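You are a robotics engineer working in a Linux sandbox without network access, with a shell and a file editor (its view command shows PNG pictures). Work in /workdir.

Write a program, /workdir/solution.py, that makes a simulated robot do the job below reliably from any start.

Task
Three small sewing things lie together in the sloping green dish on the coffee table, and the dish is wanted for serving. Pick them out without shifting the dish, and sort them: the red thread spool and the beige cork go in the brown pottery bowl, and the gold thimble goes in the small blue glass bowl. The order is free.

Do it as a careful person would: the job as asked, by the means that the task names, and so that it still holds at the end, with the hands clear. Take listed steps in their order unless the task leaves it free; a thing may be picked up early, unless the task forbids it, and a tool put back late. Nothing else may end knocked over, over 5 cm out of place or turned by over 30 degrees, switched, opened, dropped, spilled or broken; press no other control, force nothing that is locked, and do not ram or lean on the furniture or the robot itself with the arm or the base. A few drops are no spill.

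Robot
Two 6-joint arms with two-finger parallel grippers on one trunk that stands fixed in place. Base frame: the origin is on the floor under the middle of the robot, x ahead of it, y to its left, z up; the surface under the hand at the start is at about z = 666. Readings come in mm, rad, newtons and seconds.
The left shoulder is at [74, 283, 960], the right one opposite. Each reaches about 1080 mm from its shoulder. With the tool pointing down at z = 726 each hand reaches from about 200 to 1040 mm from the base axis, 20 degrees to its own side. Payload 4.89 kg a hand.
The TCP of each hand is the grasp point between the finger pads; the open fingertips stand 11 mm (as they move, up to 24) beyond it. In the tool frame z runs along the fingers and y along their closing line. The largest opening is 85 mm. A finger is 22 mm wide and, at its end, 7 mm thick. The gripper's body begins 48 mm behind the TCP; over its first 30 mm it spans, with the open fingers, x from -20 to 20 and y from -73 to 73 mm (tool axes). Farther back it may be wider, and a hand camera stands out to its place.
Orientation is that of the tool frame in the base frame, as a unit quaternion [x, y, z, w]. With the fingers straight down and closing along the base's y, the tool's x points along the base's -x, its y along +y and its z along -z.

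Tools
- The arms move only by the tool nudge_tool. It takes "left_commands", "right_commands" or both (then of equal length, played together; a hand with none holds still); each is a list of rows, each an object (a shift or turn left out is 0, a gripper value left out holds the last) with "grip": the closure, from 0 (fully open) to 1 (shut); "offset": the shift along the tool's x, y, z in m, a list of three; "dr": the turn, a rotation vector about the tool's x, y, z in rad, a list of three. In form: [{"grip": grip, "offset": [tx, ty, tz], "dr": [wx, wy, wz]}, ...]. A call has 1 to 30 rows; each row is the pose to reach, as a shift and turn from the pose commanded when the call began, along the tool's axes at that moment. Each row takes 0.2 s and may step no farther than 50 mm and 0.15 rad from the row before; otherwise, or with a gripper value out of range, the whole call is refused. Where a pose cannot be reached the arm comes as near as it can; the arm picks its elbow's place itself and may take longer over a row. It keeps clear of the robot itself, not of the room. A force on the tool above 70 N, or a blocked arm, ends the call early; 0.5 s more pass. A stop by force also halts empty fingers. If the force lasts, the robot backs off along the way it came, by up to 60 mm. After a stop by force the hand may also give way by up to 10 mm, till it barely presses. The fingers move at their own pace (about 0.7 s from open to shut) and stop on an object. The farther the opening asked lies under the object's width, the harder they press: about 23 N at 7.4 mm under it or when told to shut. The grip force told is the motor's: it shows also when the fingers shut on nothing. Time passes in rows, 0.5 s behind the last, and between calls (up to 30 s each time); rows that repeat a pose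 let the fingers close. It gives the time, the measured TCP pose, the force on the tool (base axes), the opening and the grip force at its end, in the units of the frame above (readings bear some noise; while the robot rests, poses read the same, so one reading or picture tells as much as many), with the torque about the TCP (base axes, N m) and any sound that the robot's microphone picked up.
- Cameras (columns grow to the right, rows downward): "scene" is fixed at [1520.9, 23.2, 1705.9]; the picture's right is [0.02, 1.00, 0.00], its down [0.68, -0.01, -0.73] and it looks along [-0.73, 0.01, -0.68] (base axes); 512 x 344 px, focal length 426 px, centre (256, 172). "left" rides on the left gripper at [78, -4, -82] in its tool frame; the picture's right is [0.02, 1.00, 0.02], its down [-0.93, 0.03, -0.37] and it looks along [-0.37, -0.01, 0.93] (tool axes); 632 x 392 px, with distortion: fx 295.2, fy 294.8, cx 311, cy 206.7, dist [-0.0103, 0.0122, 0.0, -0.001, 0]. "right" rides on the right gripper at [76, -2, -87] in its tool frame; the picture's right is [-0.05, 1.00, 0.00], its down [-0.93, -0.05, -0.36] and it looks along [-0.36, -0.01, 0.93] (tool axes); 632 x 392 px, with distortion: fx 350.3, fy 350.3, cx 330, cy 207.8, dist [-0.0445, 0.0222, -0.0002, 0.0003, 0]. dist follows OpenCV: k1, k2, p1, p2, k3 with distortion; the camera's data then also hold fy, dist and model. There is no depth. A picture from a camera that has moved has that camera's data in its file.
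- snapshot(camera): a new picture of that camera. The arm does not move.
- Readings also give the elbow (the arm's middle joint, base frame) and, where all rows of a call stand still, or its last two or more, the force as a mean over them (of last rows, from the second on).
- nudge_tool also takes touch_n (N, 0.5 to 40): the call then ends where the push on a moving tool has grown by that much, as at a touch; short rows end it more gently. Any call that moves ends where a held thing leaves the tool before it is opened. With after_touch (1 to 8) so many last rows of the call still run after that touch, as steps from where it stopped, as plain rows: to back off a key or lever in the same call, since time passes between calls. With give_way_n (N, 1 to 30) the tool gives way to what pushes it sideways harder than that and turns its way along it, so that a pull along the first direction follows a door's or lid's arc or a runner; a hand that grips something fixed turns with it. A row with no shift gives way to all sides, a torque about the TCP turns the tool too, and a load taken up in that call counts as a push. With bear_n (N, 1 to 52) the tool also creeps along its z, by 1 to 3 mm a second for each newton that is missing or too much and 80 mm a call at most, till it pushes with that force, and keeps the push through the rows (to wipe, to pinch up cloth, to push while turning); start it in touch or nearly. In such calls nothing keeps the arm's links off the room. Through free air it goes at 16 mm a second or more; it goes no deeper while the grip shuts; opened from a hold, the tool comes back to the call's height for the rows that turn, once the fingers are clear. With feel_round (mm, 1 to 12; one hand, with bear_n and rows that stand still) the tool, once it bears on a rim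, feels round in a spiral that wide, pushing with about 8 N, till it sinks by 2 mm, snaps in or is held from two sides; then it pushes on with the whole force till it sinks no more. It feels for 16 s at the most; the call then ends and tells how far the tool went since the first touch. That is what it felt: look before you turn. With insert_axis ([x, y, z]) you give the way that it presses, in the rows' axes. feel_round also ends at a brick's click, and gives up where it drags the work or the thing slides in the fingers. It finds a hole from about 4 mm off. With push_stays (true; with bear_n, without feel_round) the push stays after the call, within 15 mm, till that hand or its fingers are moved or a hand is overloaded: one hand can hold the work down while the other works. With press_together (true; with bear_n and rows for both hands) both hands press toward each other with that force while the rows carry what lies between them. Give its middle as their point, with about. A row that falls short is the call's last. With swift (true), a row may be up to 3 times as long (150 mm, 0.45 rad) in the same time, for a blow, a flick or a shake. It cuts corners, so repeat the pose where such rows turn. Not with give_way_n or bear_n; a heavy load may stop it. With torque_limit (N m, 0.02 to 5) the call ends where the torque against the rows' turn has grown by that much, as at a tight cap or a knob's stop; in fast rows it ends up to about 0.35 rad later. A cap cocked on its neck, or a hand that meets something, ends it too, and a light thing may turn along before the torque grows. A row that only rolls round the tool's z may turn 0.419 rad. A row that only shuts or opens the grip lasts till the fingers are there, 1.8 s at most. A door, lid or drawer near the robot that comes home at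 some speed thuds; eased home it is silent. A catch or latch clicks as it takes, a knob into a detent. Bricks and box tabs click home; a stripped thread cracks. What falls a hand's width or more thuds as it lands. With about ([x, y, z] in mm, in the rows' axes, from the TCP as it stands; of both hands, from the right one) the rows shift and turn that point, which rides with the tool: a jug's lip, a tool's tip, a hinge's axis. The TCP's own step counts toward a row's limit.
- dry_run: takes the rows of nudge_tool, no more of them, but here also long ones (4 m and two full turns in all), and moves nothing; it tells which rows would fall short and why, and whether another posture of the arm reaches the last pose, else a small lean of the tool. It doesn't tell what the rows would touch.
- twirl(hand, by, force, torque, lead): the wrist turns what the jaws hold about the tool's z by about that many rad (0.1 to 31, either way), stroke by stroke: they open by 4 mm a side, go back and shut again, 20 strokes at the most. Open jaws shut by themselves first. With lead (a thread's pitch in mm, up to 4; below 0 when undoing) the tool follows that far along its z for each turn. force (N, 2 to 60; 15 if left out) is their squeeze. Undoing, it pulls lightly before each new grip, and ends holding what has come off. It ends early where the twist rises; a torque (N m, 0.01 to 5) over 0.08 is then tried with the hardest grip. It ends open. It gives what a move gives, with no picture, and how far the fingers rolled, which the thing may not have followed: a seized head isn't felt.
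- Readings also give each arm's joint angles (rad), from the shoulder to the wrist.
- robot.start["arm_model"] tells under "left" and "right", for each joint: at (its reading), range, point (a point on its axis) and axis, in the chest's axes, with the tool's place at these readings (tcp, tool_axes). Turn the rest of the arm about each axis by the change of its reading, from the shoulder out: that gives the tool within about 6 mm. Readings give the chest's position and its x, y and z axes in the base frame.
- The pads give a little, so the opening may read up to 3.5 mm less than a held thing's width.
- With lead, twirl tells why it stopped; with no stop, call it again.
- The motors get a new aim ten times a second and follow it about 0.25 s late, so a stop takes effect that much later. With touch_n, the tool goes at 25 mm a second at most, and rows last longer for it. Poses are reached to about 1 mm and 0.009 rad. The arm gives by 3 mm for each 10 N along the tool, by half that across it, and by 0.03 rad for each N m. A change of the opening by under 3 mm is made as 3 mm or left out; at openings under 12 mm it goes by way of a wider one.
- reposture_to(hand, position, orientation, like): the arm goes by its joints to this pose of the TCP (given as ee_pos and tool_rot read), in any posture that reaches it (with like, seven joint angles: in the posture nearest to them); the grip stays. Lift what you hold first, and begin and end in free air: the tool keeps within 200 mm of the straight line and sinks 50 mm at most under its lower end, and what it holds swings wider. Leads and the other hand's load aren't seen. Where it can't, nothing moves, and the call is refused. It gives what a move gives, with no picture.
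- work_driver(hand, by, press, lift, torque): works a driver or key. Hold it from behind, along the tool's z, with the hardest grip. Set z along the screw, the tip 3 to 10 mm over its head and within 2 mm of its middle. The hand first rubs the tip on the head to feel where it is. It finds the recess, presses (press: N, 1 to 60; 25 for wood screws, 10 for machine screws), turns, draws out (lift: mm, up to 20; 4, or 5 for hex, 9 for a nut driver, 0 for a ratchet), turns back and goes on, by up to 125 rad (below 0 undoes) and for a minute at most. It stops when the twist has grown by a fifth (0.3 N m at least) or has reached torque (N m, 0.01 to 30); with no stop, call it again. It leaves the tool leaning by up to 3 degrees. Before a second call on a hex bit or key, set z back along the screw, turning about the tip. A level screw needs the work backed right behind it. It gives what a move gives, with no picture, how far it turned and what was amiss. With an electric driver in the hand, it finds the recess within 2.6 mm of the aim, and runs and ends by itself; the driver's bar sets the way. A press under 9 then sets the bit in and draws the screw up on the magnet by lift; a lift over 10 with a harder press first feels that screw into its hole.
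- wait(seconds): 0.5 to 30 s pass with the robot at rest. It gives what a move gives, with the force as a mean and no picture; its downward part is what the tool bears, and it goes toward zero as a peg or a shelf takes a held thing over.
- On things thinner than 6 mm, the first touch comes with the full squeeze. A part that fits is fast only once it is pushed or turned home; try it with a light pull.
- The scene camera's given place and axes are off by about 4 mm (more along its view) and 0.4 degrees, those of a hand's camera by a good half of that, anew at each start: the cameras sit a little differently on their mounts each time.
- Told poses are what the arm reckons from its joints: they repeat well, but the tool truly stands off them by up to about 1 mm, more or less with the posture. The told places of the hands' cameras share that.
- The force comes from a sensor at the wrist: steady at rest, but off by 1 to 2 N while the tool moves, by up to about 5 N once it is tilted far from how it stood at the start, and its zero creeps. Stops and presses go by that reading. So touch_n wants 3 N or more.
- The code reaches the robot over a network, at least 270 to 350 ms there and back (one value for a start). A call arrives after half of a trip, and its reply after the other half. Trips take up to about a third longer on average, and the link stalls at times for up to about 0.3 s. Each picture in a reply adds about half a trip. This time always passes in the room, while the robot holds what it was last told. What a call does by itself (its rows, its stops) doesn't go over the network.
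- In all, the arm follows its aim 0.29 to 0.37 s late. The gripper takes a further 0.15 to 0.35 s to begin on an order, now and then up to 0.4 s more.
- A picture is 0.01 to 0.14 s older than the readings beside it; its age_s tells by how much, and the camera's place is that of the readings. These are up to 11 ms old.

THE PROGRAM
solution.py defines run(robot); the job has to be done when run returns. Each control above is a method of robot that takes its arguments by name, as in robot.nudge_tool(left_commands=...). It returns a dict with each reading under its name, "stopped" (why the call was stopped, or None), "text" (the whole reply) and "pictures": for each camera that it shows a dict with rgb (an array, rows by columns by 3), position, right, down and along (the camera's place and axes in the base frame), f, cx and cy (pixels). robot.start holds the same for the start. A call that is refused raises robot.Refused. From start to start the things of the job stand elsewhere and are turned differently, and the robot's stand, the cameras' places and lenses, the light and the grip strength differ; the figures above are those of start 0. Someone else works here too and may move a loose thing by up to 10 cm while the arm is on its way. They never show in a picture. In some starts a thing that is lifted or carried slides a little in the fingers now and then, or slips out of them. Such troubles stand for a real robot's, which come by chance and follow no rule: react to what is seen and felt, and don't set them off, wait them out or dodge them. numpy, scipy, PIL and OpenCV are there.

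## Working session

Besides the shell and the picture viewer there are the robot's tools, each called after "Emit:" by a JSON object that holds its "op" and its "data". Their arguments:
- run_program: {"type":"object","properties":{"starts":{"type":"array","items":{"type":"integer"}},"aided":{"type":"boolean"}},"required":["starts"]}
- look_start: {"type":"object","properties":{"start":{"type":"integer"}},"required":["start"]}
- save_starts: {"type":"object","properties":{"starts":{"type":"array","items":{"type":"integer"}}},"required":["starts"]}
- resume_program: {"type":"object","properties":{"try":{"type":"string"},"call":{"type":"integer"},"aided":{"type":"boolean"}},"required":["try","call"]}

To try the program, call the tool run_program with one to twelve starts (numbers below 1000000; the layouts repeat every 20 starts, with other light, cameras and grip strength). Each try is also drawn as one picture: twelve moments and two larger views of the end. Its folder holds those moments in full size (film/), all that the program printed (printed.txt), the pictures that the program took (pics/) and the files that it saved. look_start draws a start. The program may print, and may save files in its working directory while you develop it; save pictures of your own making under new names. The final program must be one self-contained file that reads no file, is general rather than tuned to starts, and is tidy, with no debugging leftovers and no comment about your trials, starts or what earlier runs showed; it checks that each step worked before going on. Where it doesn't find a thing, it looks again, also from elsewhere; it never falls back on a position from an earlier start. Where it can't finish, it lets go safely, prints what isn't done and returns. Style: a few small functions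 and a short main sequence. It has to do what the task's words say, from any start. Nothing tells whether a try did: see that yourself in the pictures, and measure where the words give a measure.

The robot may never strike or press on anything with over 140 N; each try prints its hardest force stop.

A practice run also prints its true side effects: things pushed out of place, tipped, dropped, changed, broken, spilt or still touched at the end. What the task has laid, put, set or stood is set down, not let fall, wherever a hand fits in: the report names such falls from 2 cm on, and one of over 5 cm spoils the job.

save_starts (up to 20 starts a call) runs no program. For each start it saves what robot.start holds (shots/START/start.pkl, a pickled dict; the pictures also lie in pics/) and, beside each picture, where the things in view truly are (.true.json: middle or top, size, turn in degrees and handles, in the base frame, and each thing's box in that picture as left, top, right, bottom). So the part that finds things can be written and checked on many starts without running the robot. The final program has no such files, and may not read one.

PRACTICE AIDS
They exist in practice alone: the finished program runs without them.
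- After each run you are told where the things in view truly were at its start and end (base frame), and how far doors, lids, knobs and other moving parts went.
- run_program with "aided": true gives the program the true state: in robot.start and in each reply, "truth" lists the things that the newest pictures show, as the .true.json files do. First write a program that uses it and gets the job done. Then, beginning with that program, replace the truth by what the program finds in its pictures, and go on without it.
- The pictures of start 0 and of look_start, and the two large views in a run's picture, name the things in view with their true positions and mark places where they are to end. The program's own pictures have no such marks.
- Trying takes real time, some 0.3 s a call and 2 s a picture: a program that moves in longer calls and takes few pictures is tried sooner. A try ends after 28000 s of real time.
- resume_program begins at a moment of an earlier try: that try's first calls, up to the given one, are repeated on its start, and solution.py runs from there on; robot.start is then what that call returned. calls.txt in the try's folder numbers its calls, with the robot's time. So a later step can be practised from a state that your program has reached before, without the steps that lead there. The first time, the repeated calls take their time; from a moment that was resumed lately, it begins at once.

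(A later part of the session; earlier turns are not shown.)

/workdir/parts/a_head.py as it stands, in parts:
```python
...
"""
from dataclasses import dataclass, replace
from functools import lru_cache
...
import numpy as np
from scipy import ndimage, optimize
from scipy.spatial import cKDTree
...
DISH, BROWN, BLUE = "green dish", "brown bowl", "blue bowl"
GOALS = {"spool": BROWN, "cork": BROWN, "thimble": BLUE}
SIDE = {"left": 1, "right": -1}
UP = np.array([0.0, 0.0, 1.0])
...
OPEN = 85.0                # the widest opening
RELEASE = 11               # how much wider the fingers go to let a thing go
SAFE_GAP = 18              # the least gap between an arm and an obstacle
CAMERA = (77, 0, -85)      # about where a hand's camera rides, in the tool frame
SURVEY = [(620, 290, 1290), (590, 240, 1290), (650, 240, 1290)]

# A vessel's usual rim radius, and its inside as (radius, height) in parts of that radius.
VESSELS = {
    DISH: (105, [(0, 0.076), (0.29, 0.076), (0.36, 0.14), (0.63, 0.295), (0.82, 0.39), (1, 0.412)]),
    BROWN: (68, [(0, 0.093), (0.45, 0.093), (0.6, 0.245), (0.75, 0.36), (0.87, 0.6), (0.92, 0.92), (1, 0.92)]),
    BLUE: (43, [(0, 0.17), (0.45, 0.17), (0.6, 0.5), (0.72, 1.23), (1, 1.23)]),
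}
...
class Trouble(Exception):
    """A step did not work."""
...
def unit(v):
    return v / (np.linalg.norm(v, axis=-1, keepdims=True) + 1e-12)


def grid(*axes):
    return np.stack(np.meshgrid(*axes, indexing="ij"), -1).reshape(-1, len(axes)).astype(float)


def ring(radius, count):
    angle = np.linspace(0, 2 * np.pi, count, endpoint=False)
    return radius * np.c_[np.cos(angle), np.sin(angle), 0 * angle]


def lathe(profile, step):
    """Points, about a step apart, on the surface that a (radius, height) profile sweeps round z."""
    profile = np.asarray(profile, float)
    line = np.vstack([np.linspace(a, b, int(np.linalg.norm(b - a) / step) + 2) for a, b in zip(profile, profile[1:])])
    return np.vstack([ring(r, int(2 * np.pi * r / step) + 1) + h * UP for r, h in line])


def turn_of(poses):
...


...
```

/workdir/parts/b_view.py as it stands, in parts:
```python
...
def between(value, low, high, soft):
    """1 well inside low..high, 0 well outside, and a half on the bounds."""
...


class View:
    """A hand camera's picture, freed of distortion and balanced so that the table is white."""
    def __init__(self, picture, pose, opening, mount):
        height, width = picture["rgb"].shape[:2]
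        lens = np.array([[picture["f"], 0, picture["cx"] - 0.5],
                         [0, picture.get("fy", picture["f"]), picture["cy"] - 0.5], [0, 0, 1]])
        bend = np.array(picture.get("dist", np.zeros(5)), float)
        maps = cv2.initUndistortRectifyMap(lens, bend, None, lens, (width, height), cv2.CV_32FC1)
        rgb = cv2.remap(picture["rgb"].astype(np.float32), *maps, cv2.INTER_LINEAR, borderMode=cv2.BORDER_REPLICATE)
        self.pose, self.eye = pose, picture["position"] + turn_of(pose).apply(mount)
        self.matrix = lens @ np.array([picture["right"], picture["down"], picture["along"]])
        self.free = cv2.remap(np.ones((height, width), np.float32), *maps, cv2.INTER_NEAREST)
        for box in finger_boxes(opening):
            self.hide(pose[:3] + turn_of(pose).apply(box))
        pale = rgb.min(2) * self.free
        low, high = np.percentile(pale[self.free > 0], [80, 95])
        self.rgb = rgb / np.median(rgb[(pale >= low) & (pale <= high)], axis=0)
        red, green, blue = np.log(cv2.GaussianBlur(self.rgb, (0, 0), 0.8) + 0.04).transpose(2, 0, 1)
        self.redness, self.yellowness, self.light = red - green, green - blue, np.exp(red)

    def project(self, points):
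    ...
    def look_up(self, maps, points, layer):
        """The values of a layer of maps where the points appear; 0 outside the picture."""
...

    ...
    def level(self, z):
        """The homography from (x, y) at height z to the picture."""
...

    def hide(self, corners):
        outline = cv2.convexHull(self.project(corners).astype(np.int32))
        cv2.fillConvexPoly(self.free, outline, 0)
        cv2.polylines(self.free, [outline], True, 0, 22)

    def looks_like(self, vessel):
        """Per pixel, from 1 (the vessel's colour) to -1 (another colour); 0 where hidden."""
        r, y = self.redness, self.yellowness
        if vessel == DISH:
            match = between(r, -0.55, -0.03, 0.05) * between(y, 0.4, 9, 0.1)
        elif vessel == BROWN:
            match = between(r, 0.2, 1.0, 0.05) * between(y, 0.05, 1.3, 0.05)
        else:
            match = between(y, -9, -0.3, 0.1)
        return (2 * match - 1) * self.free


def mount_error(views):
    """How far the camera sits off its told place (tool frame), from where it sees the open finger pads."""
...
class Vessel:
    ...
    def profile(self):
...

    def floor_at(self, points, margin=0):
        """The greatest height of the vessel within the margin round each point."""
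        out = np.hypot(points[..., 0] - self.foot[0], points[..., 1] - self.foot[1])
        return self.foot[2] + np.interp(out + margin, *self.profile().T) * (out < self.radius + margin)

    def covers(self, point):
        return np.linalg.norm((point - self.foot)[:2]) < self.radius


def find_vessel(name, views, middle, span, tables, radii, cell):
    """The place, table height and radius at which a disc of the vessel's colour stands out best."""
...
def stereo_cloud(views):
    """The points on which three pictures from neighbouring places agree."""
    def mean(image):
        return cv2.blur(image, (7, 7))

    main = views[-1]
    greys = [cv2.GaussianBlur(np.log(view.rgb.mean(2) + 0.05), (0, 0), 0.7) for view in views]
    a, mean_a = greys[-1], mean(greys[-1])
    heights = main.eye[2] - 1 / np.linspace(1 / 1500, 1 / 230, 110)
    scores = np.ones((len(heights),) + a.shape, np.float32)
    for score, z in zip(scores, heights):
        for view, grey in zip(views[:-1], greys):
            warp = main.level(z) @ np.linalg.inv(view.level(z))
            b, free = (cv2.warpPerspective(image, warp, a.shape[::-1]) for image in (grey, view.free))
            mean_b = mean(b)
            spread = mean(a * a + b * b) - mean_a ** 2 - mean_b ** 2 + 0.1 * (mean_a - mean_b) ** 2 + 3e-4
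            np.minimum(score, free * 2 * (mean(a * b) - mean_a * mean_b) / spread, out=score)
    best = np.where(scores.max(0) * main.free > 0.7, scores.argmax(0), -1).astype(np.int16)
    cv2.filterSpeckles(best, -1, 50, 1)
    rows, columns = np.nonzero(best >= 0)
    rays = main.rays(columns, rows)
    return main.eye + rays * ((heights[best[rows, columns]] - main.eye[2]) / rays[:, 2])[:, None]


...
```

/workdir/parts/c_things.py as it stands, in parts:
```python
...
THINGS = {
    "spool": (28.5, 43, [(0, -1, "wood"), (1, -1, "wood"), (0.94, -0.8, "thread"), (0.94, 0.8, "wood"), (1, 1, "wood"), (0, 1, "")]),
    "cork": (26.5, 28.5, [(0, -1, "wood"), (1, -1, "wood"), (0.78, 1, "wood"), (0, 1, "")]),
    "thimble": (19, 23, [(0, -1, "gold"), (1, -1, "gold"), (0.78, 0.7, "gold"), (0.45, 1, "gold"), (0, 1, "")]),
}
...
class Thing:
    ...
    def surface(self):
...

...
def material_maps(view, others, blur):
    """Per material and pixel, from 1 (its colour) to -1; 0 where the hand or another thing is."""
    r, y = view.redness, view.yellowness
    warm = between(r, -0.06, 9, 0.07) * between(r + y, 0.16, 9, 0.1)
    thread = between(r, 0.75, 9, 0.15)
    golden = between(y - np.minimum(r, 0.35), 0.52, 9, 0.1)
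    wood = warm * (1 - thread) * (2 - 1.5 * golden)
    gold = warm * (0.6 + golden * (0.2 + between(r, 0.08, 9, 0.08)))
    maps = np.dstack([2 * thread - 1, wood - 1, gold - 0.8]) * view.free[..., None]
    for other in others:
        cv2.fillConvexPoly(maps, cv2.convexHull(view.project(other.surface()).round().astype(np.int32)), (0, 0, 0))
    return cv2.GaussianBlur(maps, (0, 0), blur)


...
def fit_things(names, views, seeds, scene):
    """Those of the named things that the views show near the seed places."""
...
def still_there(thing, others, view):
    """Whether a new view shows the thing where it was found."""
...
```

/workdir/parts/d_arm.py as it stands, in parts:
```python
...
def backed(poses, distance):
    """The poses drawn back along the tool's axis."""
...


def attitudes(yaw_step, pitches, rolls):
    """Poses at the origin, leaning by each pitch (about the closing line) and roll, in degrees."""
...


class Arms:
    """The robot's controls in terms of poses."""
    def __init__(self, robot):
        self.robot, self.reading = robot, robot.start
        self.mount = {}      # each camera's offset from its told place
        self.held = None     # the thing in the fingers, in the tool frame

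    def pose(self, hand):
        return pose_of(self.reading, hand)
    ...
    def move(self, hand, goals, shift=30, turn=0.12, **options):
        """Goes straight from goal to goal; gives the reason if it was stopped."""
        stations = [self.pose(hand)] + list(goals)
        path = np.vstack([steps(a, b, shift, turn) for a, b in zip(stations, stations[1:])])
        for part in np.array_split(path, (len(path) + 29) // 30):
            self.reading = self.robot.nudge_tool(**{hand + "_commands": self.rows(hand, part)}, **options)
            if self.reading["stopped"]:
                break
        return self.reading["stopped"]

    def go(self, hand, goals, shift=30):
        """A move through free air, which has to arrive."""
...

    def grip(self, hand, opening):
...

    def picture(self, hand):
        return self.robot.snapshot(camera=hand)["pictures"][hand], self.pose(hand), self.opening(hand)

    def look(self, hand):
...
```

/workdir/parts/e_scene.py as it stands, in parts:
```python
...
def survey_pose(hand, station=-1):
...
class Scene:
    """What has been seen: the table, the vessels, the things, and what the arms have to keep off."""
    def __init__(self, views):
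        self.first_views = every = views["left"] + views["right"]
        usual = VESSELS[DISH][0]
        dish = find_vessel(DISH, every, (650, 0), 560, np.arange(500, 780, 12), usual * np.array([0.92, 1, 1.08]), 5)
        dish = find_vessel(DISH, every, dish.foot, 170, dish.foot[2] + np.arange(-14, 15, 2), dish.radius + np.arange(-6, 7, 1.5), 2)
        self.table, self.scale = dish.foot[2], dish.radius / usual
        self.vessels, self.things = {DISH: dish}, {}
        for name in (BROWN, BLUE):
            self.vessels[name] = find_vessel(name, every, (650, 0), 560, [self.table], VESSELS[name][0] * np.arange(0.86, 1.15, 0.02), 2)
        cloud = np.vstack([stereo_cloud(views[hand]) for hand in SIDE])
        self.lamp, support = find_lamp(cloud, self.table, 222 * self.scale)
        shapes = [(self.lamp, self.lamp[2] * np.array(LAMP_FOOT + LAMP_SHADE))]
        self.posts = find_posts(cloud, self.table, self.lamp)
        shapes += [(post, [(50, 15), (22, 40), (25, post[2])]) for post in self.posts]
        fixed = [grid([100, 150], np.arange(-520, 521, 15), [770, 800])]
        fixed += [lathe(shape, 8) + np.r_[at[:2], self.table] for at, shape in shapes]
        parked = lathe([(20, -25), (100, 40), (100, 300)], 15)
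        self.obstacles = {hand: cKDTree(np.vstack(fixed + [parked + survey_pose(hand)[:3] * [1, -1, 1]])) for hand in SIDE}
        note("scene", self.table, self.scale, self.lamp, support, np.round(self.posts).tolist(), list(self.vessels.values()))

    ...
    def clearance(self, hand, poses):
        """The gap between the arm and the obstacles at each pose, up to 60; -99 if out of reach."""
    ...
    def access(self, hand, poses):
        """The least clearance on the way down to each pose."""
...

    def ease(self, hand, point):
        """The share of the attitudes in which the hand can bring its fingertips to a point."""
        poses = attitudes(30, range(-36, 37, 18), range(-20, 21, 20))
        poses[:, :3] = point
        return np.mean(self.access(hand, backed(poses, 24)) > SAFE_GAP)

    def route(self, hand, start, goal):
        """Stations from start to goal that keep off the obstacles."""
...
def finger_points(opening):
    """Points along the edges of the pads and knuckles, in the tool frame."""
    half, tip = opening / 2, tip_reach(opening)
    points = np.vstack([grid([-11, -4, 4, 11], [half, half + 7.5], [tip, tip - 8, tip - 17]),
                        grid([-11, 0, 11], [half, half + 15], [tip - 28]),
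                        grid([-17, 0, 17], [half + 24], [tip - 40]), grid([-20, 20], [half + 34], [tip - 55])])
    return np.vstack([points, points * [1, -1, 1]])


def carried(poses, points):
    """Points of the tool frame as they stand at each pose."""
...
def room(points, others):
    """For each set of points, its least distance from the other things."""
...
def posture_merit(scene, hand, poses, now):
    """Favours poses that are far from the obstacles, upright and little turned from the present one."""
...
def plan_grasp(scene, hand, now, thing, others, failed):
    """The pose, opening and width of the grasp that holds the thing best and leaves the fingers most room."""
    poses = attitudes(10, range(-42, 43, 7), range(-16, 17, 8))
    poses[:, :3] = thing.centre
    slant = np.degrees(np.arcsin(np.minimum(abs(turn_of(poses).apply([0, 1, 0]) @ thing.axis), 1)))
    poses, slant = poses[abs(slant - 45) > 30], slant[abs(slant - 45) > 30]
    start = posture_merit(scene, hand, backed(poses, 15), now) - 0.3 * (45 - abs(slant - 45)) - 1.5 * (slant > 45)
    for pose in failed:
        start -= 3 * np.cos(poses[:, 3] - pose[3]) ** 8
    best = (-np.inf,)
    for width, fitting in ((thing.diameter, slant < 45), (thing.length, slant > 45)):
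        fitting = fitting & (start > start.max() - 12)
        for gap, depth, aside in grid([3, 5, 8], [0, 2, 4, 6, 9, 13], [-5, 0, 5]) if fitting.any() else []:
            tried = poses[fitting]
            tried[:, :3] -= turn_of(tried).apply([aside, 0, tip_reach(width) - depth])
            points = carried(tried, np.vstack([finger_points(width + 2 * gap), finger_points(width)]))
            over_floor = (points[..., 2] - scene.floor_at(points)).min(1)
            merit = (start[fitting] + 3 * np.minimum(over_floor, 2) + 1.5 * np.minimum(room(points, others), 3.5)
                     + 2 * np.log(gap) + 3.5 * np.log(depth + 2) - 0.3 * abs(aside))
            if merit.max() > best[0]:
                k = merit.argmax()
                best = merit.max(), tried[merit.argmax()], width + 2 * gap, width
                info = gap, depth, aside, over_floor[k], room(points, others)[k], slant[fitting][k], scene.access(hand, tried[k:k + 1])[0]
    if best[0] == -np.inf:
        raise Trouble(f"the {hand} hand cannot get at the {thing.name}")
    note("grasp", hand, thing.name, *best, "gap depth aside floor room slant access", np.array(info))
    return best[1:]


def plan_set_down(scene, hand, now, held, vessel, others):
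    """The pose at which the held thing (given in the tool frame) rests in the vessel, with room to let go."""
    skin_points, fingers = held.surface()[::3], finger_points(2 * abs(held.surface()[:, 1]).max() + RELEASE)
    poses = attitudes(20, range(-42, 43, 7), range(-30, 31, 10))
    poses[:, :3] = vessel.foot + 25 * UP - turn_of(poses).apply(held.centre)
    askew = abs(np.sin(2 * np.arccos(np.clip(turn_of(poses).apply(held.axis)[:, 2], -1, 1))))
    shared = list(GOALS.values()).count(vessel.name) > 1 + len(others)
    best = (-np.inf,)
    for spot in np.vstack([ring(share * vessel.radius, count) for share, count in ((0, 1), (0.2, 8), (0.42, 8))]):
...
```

```bash
cd /workdir && cp -r parts parts_v1 && python - <<'E'
import re
def sub(f, a, b, n=1):
    s = open('parts/' + f).read(); assert a in s, (f, a); open('parts/' + f, 'w').write(s.replace(a, b) if n == 0 else s.replace(a, b, n))
# head
sub('a_head.py', 'from scipy import ndimage, optimize', 'from scipy import optimize')
sub('a_head.py', 'RELEASE = 11               # how much wider the fingers go to let a thing go\n',
    'EMPTY = 9                  # fingers that are closer than this hold nothing\nRELEASE = 8                # how much wider the fingers go to let a thing go\n')
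sub('a_head.py', 'SURVEY = [(620, 290, 1290), (590, 240, 1290), (650, 240, 1290)]\n', 'SURVEY = [(620, 290, 1290), (590, 240, 1290), (650, 240, 1290)]\nATTEMPTS = 7\n')
sub('a_head.py', '[(0, 0.17), (0.45, 0.17), (0.6, 0.5), (0.72, 1.23), (1, 1.23)]', '[(0, 0.17), (0.42, 0.17), (0.6, 0.36), (0.69, 0.6), (0.7, 1.07), (0.8, 1.21), (1, 1.23)]')
# view
sub('b_view.py', '''        self.redness, self.yellowness, self.light = red - green, green - blue, np.exp(red)
''', '''        self.redness, self.yellowness = red - green, green - blue
        self.warm = between(self.redness, -0.06, 9, 0.07) * between(red - blue, 0.16, 9, 0.1)
        self.scarlet = between(self.redness, 0.75, 9, 0.15)
''')
sub('b_view.py', '''    def hide(self, corners):''', '''    def warped(self, image, other, z):
        """An image that belongs to another view, as it appears in this one if it lies at height z."""
        return cv2.warpPerspective(image, self.level(z) @ np.linalg.inv(other.level(z)), self.free.shape[::-1])

    def hide(self, corners):''')
sub('b_view.py', '''    def looks_like(self, vessel):''', '''    def discount(self, bowl):
        """Keeps the glaze of the brown bowl, and the lights on it, from passing for a thing."""
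        glaze = np.median(self.look_up(self.redness[..., None], bowl.foot + lathe(bowl.profile()[:-2], 8), 0))
        self.warm *= between(self.redness, -9, 0.74 * glaze, 0.06) * between(self.yellowness, 0.17, 9, 0.06)
        self.scarlet *= between(self.redness, glaze + 0.25, 9, 0.1)

    def bare(self):
        """Per pixel, 1 where it shows nothing but the table."""
        white = (abs(self.redness) + abs(self.yellowness) < 0.22) & (self.rgb.mean(2) > 0.3)
        return cv2.erode(white * self.free, np.ones((5, 5)))

    def looks_like(self, vessel):''')
sub('b_view.py', '''            warp = main.level(z) @ np.linalg.inv(view.level(z))
            b, free = (cv2.warpPerspective(image, warp, a.shape[::-1]) for image in (grey, view.free))
''', '''            b, free = main.warped(grey, view, z), main.warped(view.free, view, z)
''')
sub('b_view.py', '''
    def covers(self, point):
        return np.linalg.norm((point - self.foot)[:2]) < self.radius
''', '''
    def sighted(self, view):
        """The vessel where a new view shows it, and how far that is from where it was."""
        new = find_vessel(self.name, [view], self.foot, self.radius + 160, self.foot[2:], [self.radius], 2)
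        return new, np.linalg.norm(new.foot - self.foot)
''')
sub('c_things.py', '''    r, y = view.redness, view.yellowness
    warm = between(r, -0.06, 9, 0.07) * between(r + y, 0.16, 9, 0.1)
    thread = between(r, 0.75, 9, 0.15)
    golden = between(y - np.minimum(r, 0.35), 0.52, 9, 0.1)
    wood = warm * (1 - thread) * (2 - 1.5 * golden)
    gold = warm * (0.6 + golden * (0.2 + between(r, 0.08, 9, 0.08)))
    maps = np.dstack([2 * thread - 1, wood - 1, gold - 0.8]) * view.free[..., None]
''', '''    golden = between(view.yellowness - np.minimum(view.redness, 0.35), 0.52, 9, 0.1)
    wood = view.warm * (1 - view.scarlet) * (2 - 1.5 * golden)
    gold = view.warm * (0.6 + golden * (0.2 + between(view.redness, 0.08, 9, 0.08)))
    maps = np.dstack([2 * view.scarlet - 1, wood - 1, gold - 0.8]) * view.free[..., None]
''')
# arms
sub('d_arm.py', '''        self.held = None     # the thing in the fingers, in the tool frame
''', '''        self.held = None     # the thing in the fingers, in the tool frame
        self.left_at = {}    # where each thing was when it last left the fingers
''')
sub('d_arm.py', '''            if self.reading["stopped"]:
                break
''', '''            if self.reading["stopped"]: note("stopped", self.reading["stopped"], self.opening(hand), self.reading[hand + "_wrist_force"])
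            if self.held and self.opening(hand) < EMPTY:
                raise Trouble(f"the {self.part_with(hand)} has slipped out of the fingers")
            if self.reading["stopped"]:
                break
''')
sub('d_arm.py', '''    def picture(self, hand):''', '''    def take_over(self, hand, thing):
        pose = self.pose(hand)
        inverse = turn_of(pose).inv()
        self.held = replace(thing, centre=inverse.apply(thing.centre - pose[:3]) * [1, 0, 1], axis=inverse.apply(thing.axis))

    def part_with(self, hand):
        pose, name = self.pose(hand), self.held.name
        self.left_at[name], self.held = pose[:3] + turn_of(pose).apply(self.held.centre), None
        return name

    def picture(self, hand):''')
# scene
sub('e_scene.py', '''    def floor_at(self, points, margin=0):
        middle''', '''    def holder(self, point):
        """The name of the vessel that a point is in or over, if there is one."""
        return next((name for name, vessel in self.vessels.items() if vessel.floor_at(point) > self.table), None)

    def things_in(self, holder):
        return [thing for thing in self.things.values() if self.holder(thing.centre) == holder]

    def is_sorted(self, name):
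        return any(thing.name == name for thing in self.things_in(GOALS[name]))

    def strays(self, views):
        """The places where a new survey shows a warm colour and the first one showed the bare table."""
        points = grid(np.arange(200, 1200, 5), np.arange(-750, 751, 5), [self.table + 10])
        news = [new.warm * new.free * new.warped(old.bare(), old, self.table) for old, new in zip(self.first_views, views)]
        votes = sum(view.look_up(cv2.blur(new, (7, 7))[..., None], points, 0) for view, new in zip(views, news))
        for _ in range(3):
            spot = points[votes.argmax()]
            note("stray", spot, votes.max())
            if votes.max() > 0.8:
                yield spot
            votes[np.linalg.norm(points - spot, axis=1) < 70] = 0

    def floor_at(self, points, margin=0):
        middle''')
sub('e_scene.py', '''        self.first_views = every = views["left"] + views["right"]
''', '''        self.first_views = views
''')
sub('e_scene.py', 'every', 'views', 0)
sub('e_scene.py', 'np.vstack([stereo_cloud(views[hand]) for hand in SIDE])', 'np.vstack([stereo_cloud(views[k:k + 3]) for k in range(0, len(views), 3)])')
sub('e_scene.py', '''                        grid([-11, 0, 11], [half, half + 15], [tip - 28]),
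                        grid([-17, 0, 17], [half + 24], [tip - 40]), grid([-20, 20], [half + 34], [tip - 55])])''',
'''                        *(grid([-wide, 0, wide], [half + out], [tip - back])
                          for wide, out, back in ((11, 0, 28), (11, 11, 28), (11, 15, 35), (14, 21, 41), (14, 28, 47), (20, 34, 55)))])''')
s = open('parts/e_scene.py').read()
s = s[:s.index('def plan_set_down')] + '''def plan_set_down(scene, hand, now, held, opening, vessel):
    """The pose at which the held thing (given in the tool frame) rests in the vessel, with room to let go."""
    others = scene.things_in(vessel.name)
    swept = np.vstack([held.surface()[::stride] - back * UP for back, stride in ((0, 3), (20, 7), (40, 7))])
    poses = attitudes(20, range(-42, 43, 7), range(-30, 31, 10))
    poses[:, :3] = vessel.foot + 25 * UP - turn_of(poses).apply(held.centre)
    askew = abs(np.sin(2 * np.arccos(np.clip(turn_of(poses).apply(held.axis)[:, 2], -1, 1))))
    off_centre = 0.24 * vessel.radius * (list(GOALS.values()).count(vessel.name) > 1 + len(others))
    best = (-np.inf,)
    for spot in np.vstack([ring(share * vessel.radius, 12 if share else 1) for share in (0, 0.12, 0.24, 0.33, 0.44)]):
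        tried = poses + np.r_[spot, 0, 0, 0]
        points = carried(tried, np.vstack([swept, finger_points(opening + RELEASE)]))
        sink = (points[..., 2] - scene.floor_at(points, 2)).min(1)
        tried[:, 2] -= sink
        points[..., 2] -= sink[:, None]
        fall = points[:, :len(swept), 2].min(1) - scene.floor_at(vessel.foot)
        merit = 1.5 * np.minimum(room(points, others), 4) - 0.7 * fall - 2 * askew - 0.3 * abs(np.linalg.norm(spot) - off_centre)
        good = merit + 7 > max(best[0], -30)
        if good.any():
            merit = merit[good] + posture_merit(scene, hand, tried[good], now)
            if merit.max() > best[0]:
                k = merit.argmax(); info = spot, fall[good][k], room(points, others)[good][k], askew[good][k]  # note
                best = merit.max(), tried[good][merit.argmax()]
    if best[0] == -np.inf:
        raise Trouble(f"the {hand} hand cannot get into the {vessel.name}")
    note("set", *best, "spot fall free askew", np.hstack(info))
    return best[1]


'''
open('parts/e_scene.py', 'w').write(s)
E
cat > parts/f_job.py <<'E'
# ---------------------------------------------------------------- looking

def survey(arms, shift=0):
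    """Lifts both hands high over the table and takes three pictures with each."""
    views = []
    for hand in SIDE:
        high = arms.pose(hand)
        high[2] = SURVEY[0][2]
        arms.go(hand, [high], shift=45)
        arms.grip(hand, OPEN)
        pictures = []
        for station in range(len(SURVEY)):
            arms.go(hand, [survey_pose(hand, station) + np.r_[shift, np.zeros(5)]], shift=45)
            pictures.append(arms.picture(hand))
        if hand not in arms.mount:
            arms.mount[hand] = mount_error([View(*picture, np.zeros(3)) for picture in pictures])
        views += [View(*picture, arms.mount[hand]) for picture in pictures]
    return views


def travel(arms, scene, hand, goal):
    """Brings a hand to a pose at or above the carrying height."""
    lift(arms, scene, hand)
    arms.go(hand, scene.route(hand, arms.pose(hand), goal), shift=22 if arms.held else 35)


def lift(arms, scene, hand):
    raised = scene.raised(arms.pose(hand))
    if arms.pose(hand)[2] < raised[2] - 5:
        arms.go(hand, [raised], shift=8)


def park(arms, scene, hands):
    for hand in hands:
        if np.linalg.norm(arms.pose(hand) - survey_pose(hand)) > 10:
            travel(arms, scene, hand, survey_pose(hand))


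def choose_hand(arms, scene, source, goal):
    """The hand that best reaches both places; the other one is parked."""
    def merit(hand):
        at_work = arms.pose(hand)[2] < SURVEY[0][2] - 50
        return scene.ease(hand, source) * min(scene.ease(hand, goal) + 1e-4, 0.15) * (1 + 0.4 * at_work)

    idle, hand = sorted(SIDE, key=merit)
    park(arms, scene, [idle])
    return hand


def look_at(arms, scene, hand, target, count, spread=0.65, distance=110):
    """Views of a place: one from as straight above as can be, the others from ways a spread apart."""
    poses = attitudes(20, range(-36, 37, 12), range(-24, 25, 12))
    poses[:, :3] = target + 20 * UP - turn_of(poses).apply([15, 0, distance])
    poses = scene.raised(poses)
    gaps = scene.clearance(hand, poses)
    if gaps.max() <= SAFE_GAP:
        raise Trouble(f"the {hand} hand cannot get to where it has to look")
    poses, gaps = poses[gaps > SAFE_GAP], gaps[gaps > SAFE_GAP]
    ways = unit(carried(poses, np.array([CAMERA]))[:, 0] - target)
    views, worth = [], -np.maximum(np.arccos(ways[:, 2]), 0.2)
    for _ in range(count):
        turning = np.linalg.norm((poses - arms.pose(hand))[:, 3:], axis=1)
        travel(arms, scene, hand, poses[np.argmax(worth - 0.06 * turning + 0.01 * np.minimum(gaps, 35))])
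        views.append(arms.look(hand))
        apart = np.min([np.linalg.norm(ways - unit(view.eye - target), axis=1) for view in views], axis=0)
        worth = np.minimum(apart, spread) - np.maximum(np.arccos(ways[:, 2]), spread)
    return views


def update_vessel(scene, name, views):
    """Measures a vessel anew; tells whether it is plainly seen where it was expected."""
    old = scene.vessels[name]
    new, shift = old.sighted(views[-1])
    if shift < 20:
        tables = scene.table + np.arange(-12, 13) if name == DISH and len(views) > 2 else [scene.table]
        new = find_vessel(name, views, new.foot, 1.4 * old.radius, tables, old.radius + np.arange(-3, 4), 1.2)
    note("vessel", new, "shift", shift)
    if new.score > 0.3:
        scene.vessels[name] = new
        scene.table, scene.scale = new.foot[2], scene.vessels[DISH].radius / VESSELS[DISH][0]
        for vessel in scene.vessels.values():
            vessel.foot[2] = scene.table
    return new.score > 0.3 and shift < 20


def look_into(arms, scene, hand, name):
    """Views into a vessel, following it if it has been moved."""
    count, spread = (3, 0.65) if name == DISH else (2, 0.28)
    for _ in range(3):
        views = look_at(arms, scene, hand, scene.vessels[name].foot, count, spread)
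        if update_vessel(scene, name, views):
            for view in views if name == BROWN else []:
                view.discount(scene.vessels[name])
            return views
        update_vessel(scene, name, look_at(arms, scene, hand, scene.vessels[name].foot, 1, distance=230))
    raise Trouble(f"the {name} is not to be seen")


def look_on_table(arms, scene, hand, place):
    """Views of a place on the table, blind to all that was not bare table at first."""
    views = look_at(arms, scene, hand, place, 3)
    for view in views:
        view.free *= np.max([view.warped(old.bare(), old, scene.table) for old in scene.first_views], axis=0)
    return views


def inspect(arms, scene, hand, place):
    """Finds out which things lie at a place, and how."""
    holder = scene.holder(place)
    expected = [thing.name for thing in scene.things_in(holder)]
    if holder:
        views = look_into(arms, scene, hand, holder)
        place, radius = scene.vessels[holder].foot, scene.vessels[holder].radius - 15
    else:
        views, radius = look_on_table(arms, scene, hand, np.r_[place[:2], scene.table]), 70
    seeds = grid(*[np.arange(-100, 101, 4)] * 2, np.arange(8, 40, 4))
    seeds = seeds[np.hypot(seeds[:, 0], seeds[:, 1]) < radius] + place * [1, 1, 0]
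    seeds[:, 2] += scene.floor_at(seeds)
    for name in expected:
        del scene.things[name]
    missing = [name for name in THINGS if name not in scene.things and not (arms.held and arms.held.name == name)]
    scene.things.update(fit_things(missing, views, seeds, scene))
    note("inspect", holder, place, missing, keep=(holder, place, missing, len(views)))
    for name in missing: note("found", scene.things.get(name, "NO " + name))


def likely_places(arms, scene, name):
    """Where to look for a thing: where it was last, where the table has changed, and in each vessel."""
    yield scene.things[name].centre if name in scene.things else arms.left_at.get(name, scene.vessels[DISH].foot)
    park(arms, scene, SIDE)
    yield from scene.strays(survey(arms))
    for vessel in VESSELS:
        yield scene.vessels[vessel].foot


def locate(arms, scene, name):
    """Looks till the thing is found, and gives the hand that has seen it."""
    for place in likely_places(arms, scene, name):
        with reported(arms):
            hand = choose_hand(arms, scene, place, scene.vessels[GOALS[name]].foot)
            inspect(arms, scene, hand, place)
            if name in scene.things:
                return hand
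    return None


# ---------------------------------------------------------------- handling

def lower(arms, hand, pose):
    """Feels its way down to a pose; gives how far short of it the hand has stopped."""
    if not arms.move(hand, [backed(pose, 40)], shift=4, touch_n=5):
        arms.move(hand, [pose], shift=1.5, touch_n=4)
    note("lowered", (pose - arms.pose(hand))[:3], bool(arms.reading["stopped"]))
    return (pose - arms.pose(hand))[:3] @ turn_of(pose).apply(UP)


def pick(arms, scene, hand, name, tried):
    thing = scene.things[name]
    others = [other for other in scene.things.values() if other is not thing]
    pose, opening, width = plan_grasp(scene, hand, arms.pose(hand), thing, others, tried)
    travel(arms, scene, hand, scene.raised(pose))
    arms.grip(hand, opening)
    if not still_there(thing, others, arms.look(hand)):
        raise Trouble(f"the {name} is not where it was")
    tried.append(pose)
    if lower(arms, hand, pose) > 4:
        raise Trouble(f"the fingers met something on the way to the {name}")
    if arms.reading["stopped"]:
        arms.go(hand, [backed(arms.pose(hand), 2)])
    arms.grip(hand, 0)
    note("gripped", arms.opening(hand), width, arms.reading[hand + "_wrist_force"], arms.reading[hand + "_grasp_force"])
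    if not max(EMPTY, 0.55 * width) < arms.opening(hand) < width + 5:
        arms.grip(hand, opening)
        raise Trouble(f"the fingers did not close on the {name}")
    arms.take_over(hand, scene.things.pop(name))
    lift(arms, scene, hand)


def release(arms, scene, hand):
    note("release", arms.opening(hand))
    arms.grip(hand, arms.opening(hand) + RELEASE)
    arms.part_with(hand)
    lift(arms, scene, hand)


def confirm(arms, hand, vessel, tolerance):
    new, shift = vessel.sighted(arms.look(hand))
    note("confirm", shift, new.score)
    if shift > tolerance:
        raise Trouble(f"the {vessel.name} is not where it was")


def set_down(arms, scene, hand, goal):
    inspect(arms, scene, hand, scene.vessels[goal].foot)
    pose = plan_set_down(scene, hand, arms.pose(hand), arms.held, arms.opening(hand), scene.vessels[goal])
    travel(arms, scene, hand, scene.raised(pose))
    confirm(arms, hand, scene.vessels[goal], 7)
    if lower(arms, hand, backed(pose, -2)) > 16:
        raise Trouble(f"something is in the way in the {goal}")
    confirm(arms, hand, scene.vessels[goal], 999)
    release(arms, scene, hand)


def put_back(arms, scene, hand, pose):
    travel(arms, scene, hand, scene.raised(pose))
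    lower(arms, hand, pose)
    release(arms, scene, hand)


# ---------------------------------------------------------------- the job

@contextmanager
def reported(arms):
    """Tells of a step that went wrong, and lets the job go on."""
    try:
        yield
    except (Trouble, arms.robot.Refused) as trouble:
        note("TROUBLE", trouble)
        print("Trouble:", trouble)


def sort_thing(arms, scene, name):
    """Works till the thing is seen in its bowl, and tells whether it is."""
    tried = []
    for _ in range(ATTEMPTS):
        with reported(arms):
            if not arms.held:
                hand = locate(arms, scene, name)
                if not hand or scene.is_sorted(name):
                    return bool(hand)
                pick(arms, scene, hand, name, tried)
            set_down(arms, scene, hand, GOALS[name])
    if arms.held:
        put_back(arms, scene, hand, tried[-1])
    return False


def run(robot):
    arms, done = Arms(robot), dict.fromkeys(GOALS, False)
    with reported(arms):
        scene = Scene(survey(arms))
        for name in 2 * list(GOALS):     # the second round checks the first and makes up for it
            done[name] = sort_thing(arms, scene, name)
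        park(arms, scene, SIDE)
    for name, goal in GOALS.items():
        print(f"The {name} is in the {goal}." if done[name] else f"Not done: the {name} was not seen in the {goal}.")
E
python - <<'E'
def sub(f, a, b):
    s = open('/workdir/parts/' + f).read(); assert a in s, (f, a); open('/workdir/parts/' + f, 'w').write(s.replace(a, b, 1))
sub('a_head.py', 'from dataclasses', 'from contextlib import contextmanager\nfrom dataclasses')
sub('e_scene.py', '''fingertips to a point."""''', '''fingertips to a place."""''')
sub('e_scene.py', 'def ease(self, hand, point)', 'def ease(self, hand, place)')
sub('e_scene.py', 'poses[:, :3] = point\n', 'poses[:, :3] = *place[:2], self.table + 20\n')
sub('e_scene.py', '''                k = merit.argmax()
                best = merit.max(), tried[merit.argmax()], width + 2 * gap, width
                info = gap, depth, aside, over_floor[k], room(points, others)[k], slant[fitting][k], scene.access(hand, tried[k:k + 1])[0]
''', '''                best = merit.max(), tried[merit.argmax()], width + 2 * gap, width
                k = merit.argmax(); info = gap, depth, aside, over_floor[k], room(points, others)[k], slant[fitting][k], scene.access(hand, tried[k:k + 1])[0]  # note
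''')
sub('e_scene.py', '3.5 * np.log(depth + 2)', '5 * np.log(depth + 2)')
E
cat > rec.py <<'E'


class _Rec:
    def __init__(s, r):
        s._r = r; s.start = r.start; s.Refused = r.Refused; s.log = [('start', {}, r.start)]
    def __getattr__(s, n):
        def f(**k):
            o = getattr(s._r, n)(**k); s.log.append((n, k, o)); return o
        return f
_run = run
_notes = []; _keep = []
def note(*a, keep=None):
    np.set_printoptions(precision=2, suppress=True, linewidth=200)
    _notes.append('[%d] ' % (len(_R.log) - 1) + ' '.join(str(x) for x in a))
    if keep:
        import sys
        sc = sys._getframe(1).f_locals['scene']
        _keep.append((len(_R.log) - 1, keep, {n: (v.foot.copy(), v.radius) for n, v in sc.vessels.items()}, {n: dict(vars(t)) for n, t in sc.things.items()}))
def run(robot):
    import pickle
    global _R
    _R = _Rec(robot)
    try:
        _run(_R)
        for c in ('left', 'right', 'scene'): _R.snapshot(camera=c)
    finally:
        pickle.dump(_R.log, open('log.pkl', 'wb')); pickle.dump(_keep, open('keep.pkl', 'wb')); open('notes.txt', 'w').write('\n'.join(_notes) + '\n')
E
cat parts/*.py rec.py > solution.py && python -c "import solution" && python -m pyflakes solution.py; df -h /workdir | tail -1
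```

```text
/dev/vda        252G  2.0G   80G   3% /
python3.13: No module named pyflakes
```

Emit:
{"op": "run_program", "data": {"starts": [4,16,18,2,13,7], "aided": true}}

```text
start 4: the program ran to its end; ended at 310 s after 119 calls; force stops 0; side effects: none; picture: runs/009_start4/film.png
truly, at the start (base frame, mm): thread spool middle [788.0, -247.0, 698.0], turned 85.0 degrees; porridge bowl middle [906.0, 203.0, 700.0], turned 67.0 degrees; cork middle [821.0, -256.0, 691.0], turned 153.0 degrees; thimble middle [812.0, -235.0, 691.0], turned 120.0 degrees; tea light bowl middle [390.0, -344.0, 696.0], turned 93.0 degrees; pebble middle [836.0, 18.0, 681.0], turned 144.0 degrees; pebble middle [767.0, -83.0, 681.0], turned 54.0 degrees; candlestick middle [929.0, 42.0, 763.0], turned 49.0 degrees
truly, at the end (base frame, mm): thread spool middle [924.0, 206.0, 692.0], turned 130.0 degrees; porridge bowl middle [906.0, 203.0, 700.0], turned 67.0 degrees; cork middle [882.0, 214.0, 694.0], turned 164.0 degrees; thimble middle [385.0, -349.0, 685.0], turned 166.0 degrees; tea light bowl middle [390.0, -344.0, 696.0], turned 93.0 degrees
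truly, parts that move: table lamp switch turns from 0 (shut) to 20 (open) degrees: -0 at the start, -0 to -0 on the way, -0 at the end
The spool is in the brown bowl.
The cork is in the brown bowl.
The thimble is in the blue bowl.

start 16: the program ran to its end; ended at 323 s after 131 calls; force stops 0; side effects: none; picture: runs/009_start16/film.png
truly, at the start (base frame, mm): thread spool middle [758.0, -200.0, 643.0], turned 84.0 degrees; porridge bowl middle [415.0, -160.0, 641.0], turned 2.0 degrees; cork middle [787.0, -209.0, 634.0], turned 86.0 degrees; thimble middle [807.0, -205.0, 639.0], turned 87.0 degrees; tea light bowl middle [621.0, 25.0, 638.0], turned -75.0 degrees; pebble middle [718.0, -36.0, 625.0], turned 74.0 degrees; pebble middle [788.0, 7.0, 625.0], turned -171.0 degrees
truly, at the end (base frame, mm): thread spool middle [420.0, -145.0, 632.0], turned 71.0 degrees; porridge bowl middle [415.0, -160.0, 641.0], turned 2.0 degrees; cork middle [412.0, -174.0, 630.0], turned 177.0 degrees; thimble middle [624.0, 21.0, 628.0], turned -62.0 degrees; tea light bowl middle [621.0, 25.0, 638.0], turned -75.0 degrees
truly, parts that move: table lamp switch turns from 0 (shut) to 20 (open) degrees: -0 at the start, -0 to -0 on the way, -0 at the end
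Trouble: the thimble has slipped out of the fingers
The spool is in the brown bowl.
The cork is in the brown bowl.
The thimble is in the blue bowl.

start 18: the program ran to its end; ended at 292 s after 117 calls; force stops 0; side effects: none; picture: runs/009_start18/film.png
truly, at the start (base frame, mm): thread spool middle [512.0, -101.0, 685.0], turned 1.0 degrees; porridge bowl middle [633.0, 127.0, 687.0], turned -37.0 degrees; cork middle [507.0, -136.0, 677.0], turned -79.0 degrees; thimble middle [527.0, -122.0, 677.0], turned 49.0 degrees; tea light bowl middle [952.0, 51.0, 684.0], turned -31.0 degrees; table lamp switch middle [507.0, -243.0, 725.0], turned to -0.0 degrees (shut 0.0, open 20.0); table lamp middle [558.0, -335.0, 880.0], turned 1.0 degrees; glazed dish middle [513.0, -119.0, 678.0], turned 1.0 degrees
truly, at the end (base frame, mm): thread spool middle [640.0, 128.0, 676.0], turned 16.0 degrees; porridge bowl middle [633.0, 127.0, 687.0], turned -37.0 degrees; cork middle [619.0, 102.0, 681.0], turned 77.0 degrees; thimble middle [950.0, 51.0, 672.0], turned 83.0 degrees; tea light bowl middle [952.0, 51.0, 684.0], turned -31.0 degrees
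truly, parts that move: table lamp switch turns from 0 (shut) to 20 (open) degrees: -0 at the start, -0 to -0 on the way, -0 at the end
The spool is in the brown bowl.
The cork is in the brown bowl.
The thimble is in the blue bowl.

start 2: the program ran to its end; ended at 293 s after 117 calls; force stops 0; side effects: none; picture: runs/009_start2/film.png
truly, at the start (base frame, mm): thread spool middle [802.0, 178.0, 685.0], turned 173.0 degrees; porridge bowl middle [816.0, -249.0, 688.0], turned 163.0 degrees; cork middle [808.0, 212.0, 678.0], turned 174.0 degrees; thimble middle [787.0, 202.0, 671.0], turned 55.0 degrees; tea light bowl middle [486.0, 184.0, 684.0], turned 68.0 degrees; candlestick middle [453.0, 318.0, 747.0], turned 163.0 degrees; pebble middle [569.0, 219.0, 668.0], turned -129.0 degrees; reading glasses middle [479.0, 514.0, 673.0], turned -78.0 degrees; table lamp middle [783.0, 416.0, 880.0], turned 174.0 degrees; pebble middle [641.0, 144.0, 668.0], turned -126.0 degrees
truly, at the end (base frame, mm): thread spool middle [833.0, -240.0, 676.0], turned -164.0 degrees; porridge bowl middle [816.0, -248.0, 688.0], turned 163.0 degrees; cork middle [794.0, -260.0, 679.0], turned 126.0 degrees; thimble middle [482.0, 183.0, 671.0], turned -101.0 degrees; tea light bowl middle [486.0, 184.0, 684.0], turned 68.0 degrees
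truly, parts that move: table lamp switch turns from 0 (shut) to 20 (open) degrees: -0 at the start, -0 to -0 on the way, -0 at the end
The spool is in the brown bowl.
The cork is in the brown bowl.
The thimble is in the blue bowl.

start 13: the program ran to its end; ended at 503 s after 218 calls; force stops 0; side effects: none; picture: runs/009_start13/film.png
truly, at the start (base frame, mm): thread spool middle [700.0, -148.0, 607.0], turned 11.0 degrees; porridge bowl middle [713.0, 157.0, 612.0], turned -26.0 degrees; cork middle [725.0, -179.0, 603.0], turned -94.0 degrees; thimble middle [721.0, -154.0, 597.0], turned 151.0 degrees; tea light bowl middle [426.0, 42.0, 608.0], turned 113.0 degrees; glazed dish middle [709.0, -169.0, 604.0], turned 86.0 degrees; pebble middle [658.0, 11.0, 594.0], turned 141.0 degrees; candlestick middle [832.0, 91.0, 664.0], turned 114.0 degrees; table lamp switch middle [818.0, -183.0, 645.0], turned to -0.0 degrees (shut 0.0, open 20.0); pebble middle [769.0, 35.0, 594.0], turned 124.0 degrees
truly, at the end (base frame, mm): thread spool middle [719.0, 148.0, 602.0], turned 120.0 degrees; porridge bowl middle [713.0, 157.0, 612.0], turned -26.0 degrees; cork middle [701.0, 176.0, 606.0], turned -108.0 degrees; thimble middle [427.0, 38.0, 597.0], turned 167.0 degrees; tea light bowl middle [426.0, 42.0, 608.0], turned 113.0 degrees
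truly, parts that move: table lamp switch turns from 0 (shut) to 20 (open) degrees: -0 at the start, -0 to -0 on the way, -0 at the end
The spool is in the brown bowl.
The cork is in the brown bowl.
Not done: the thimble was not seen in the blue bowl.

start 7: the program ran to its end; ended at 271 s after 116 calls; force stops 0; side effects: none; picture: runs/009_start7/film.png
truly, at the start (base frame, mm): thread spool middle [743.0, -114.0, 628.0], turned 98.0 degrees; porridge bowl middle [482.0, -135.0, 626.0], turned 134.0 degrees; cork middle [777.0, -118.0, 618.0], turned 85.0 degrees; thimble middle [769.0, -96.0, 613.0], turned 154.0 degrees; tea light bowl middle [451.0, 128.0, 623.0], turned -41.0 degrees; candlestick middle [845.0, 168.0, 681.0], turned 117.0 degrees; pebble middle [776.0, 118.0, 609.0], turned -153.0 degrees; pebble middle [716.0, 22.0, 609.0], turned 98.0 degrees; glazed dish middle [760.0, -110.0, 619.0], turned 94.0 degrees
truly, at the end (base frame, mm): thread spool middle [488.0, -120.0, 616.0], turned 85.0 degrees; porridge bowl middle [482.0, -135.0, 626.0], turned 134.0 degrees; cork middle [476.0, -148.0, 615.0], turned 157.0 degrees; thimble middle [453.0, 128.0, 613.0], turned -100.0 degrees; tea light bowl middle [451.0, 128.0, 623.0], turned -41.0 degrees
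truly, parts that move: table lamp switch turns from 0 (shut) to 20 (open) degrees: -0 at the start, -0 to -0 on the way, -0 at the end
The spool is in the brown bowl.
The cork is in the brown bowl.
The thimble is in the blue bowl.
```

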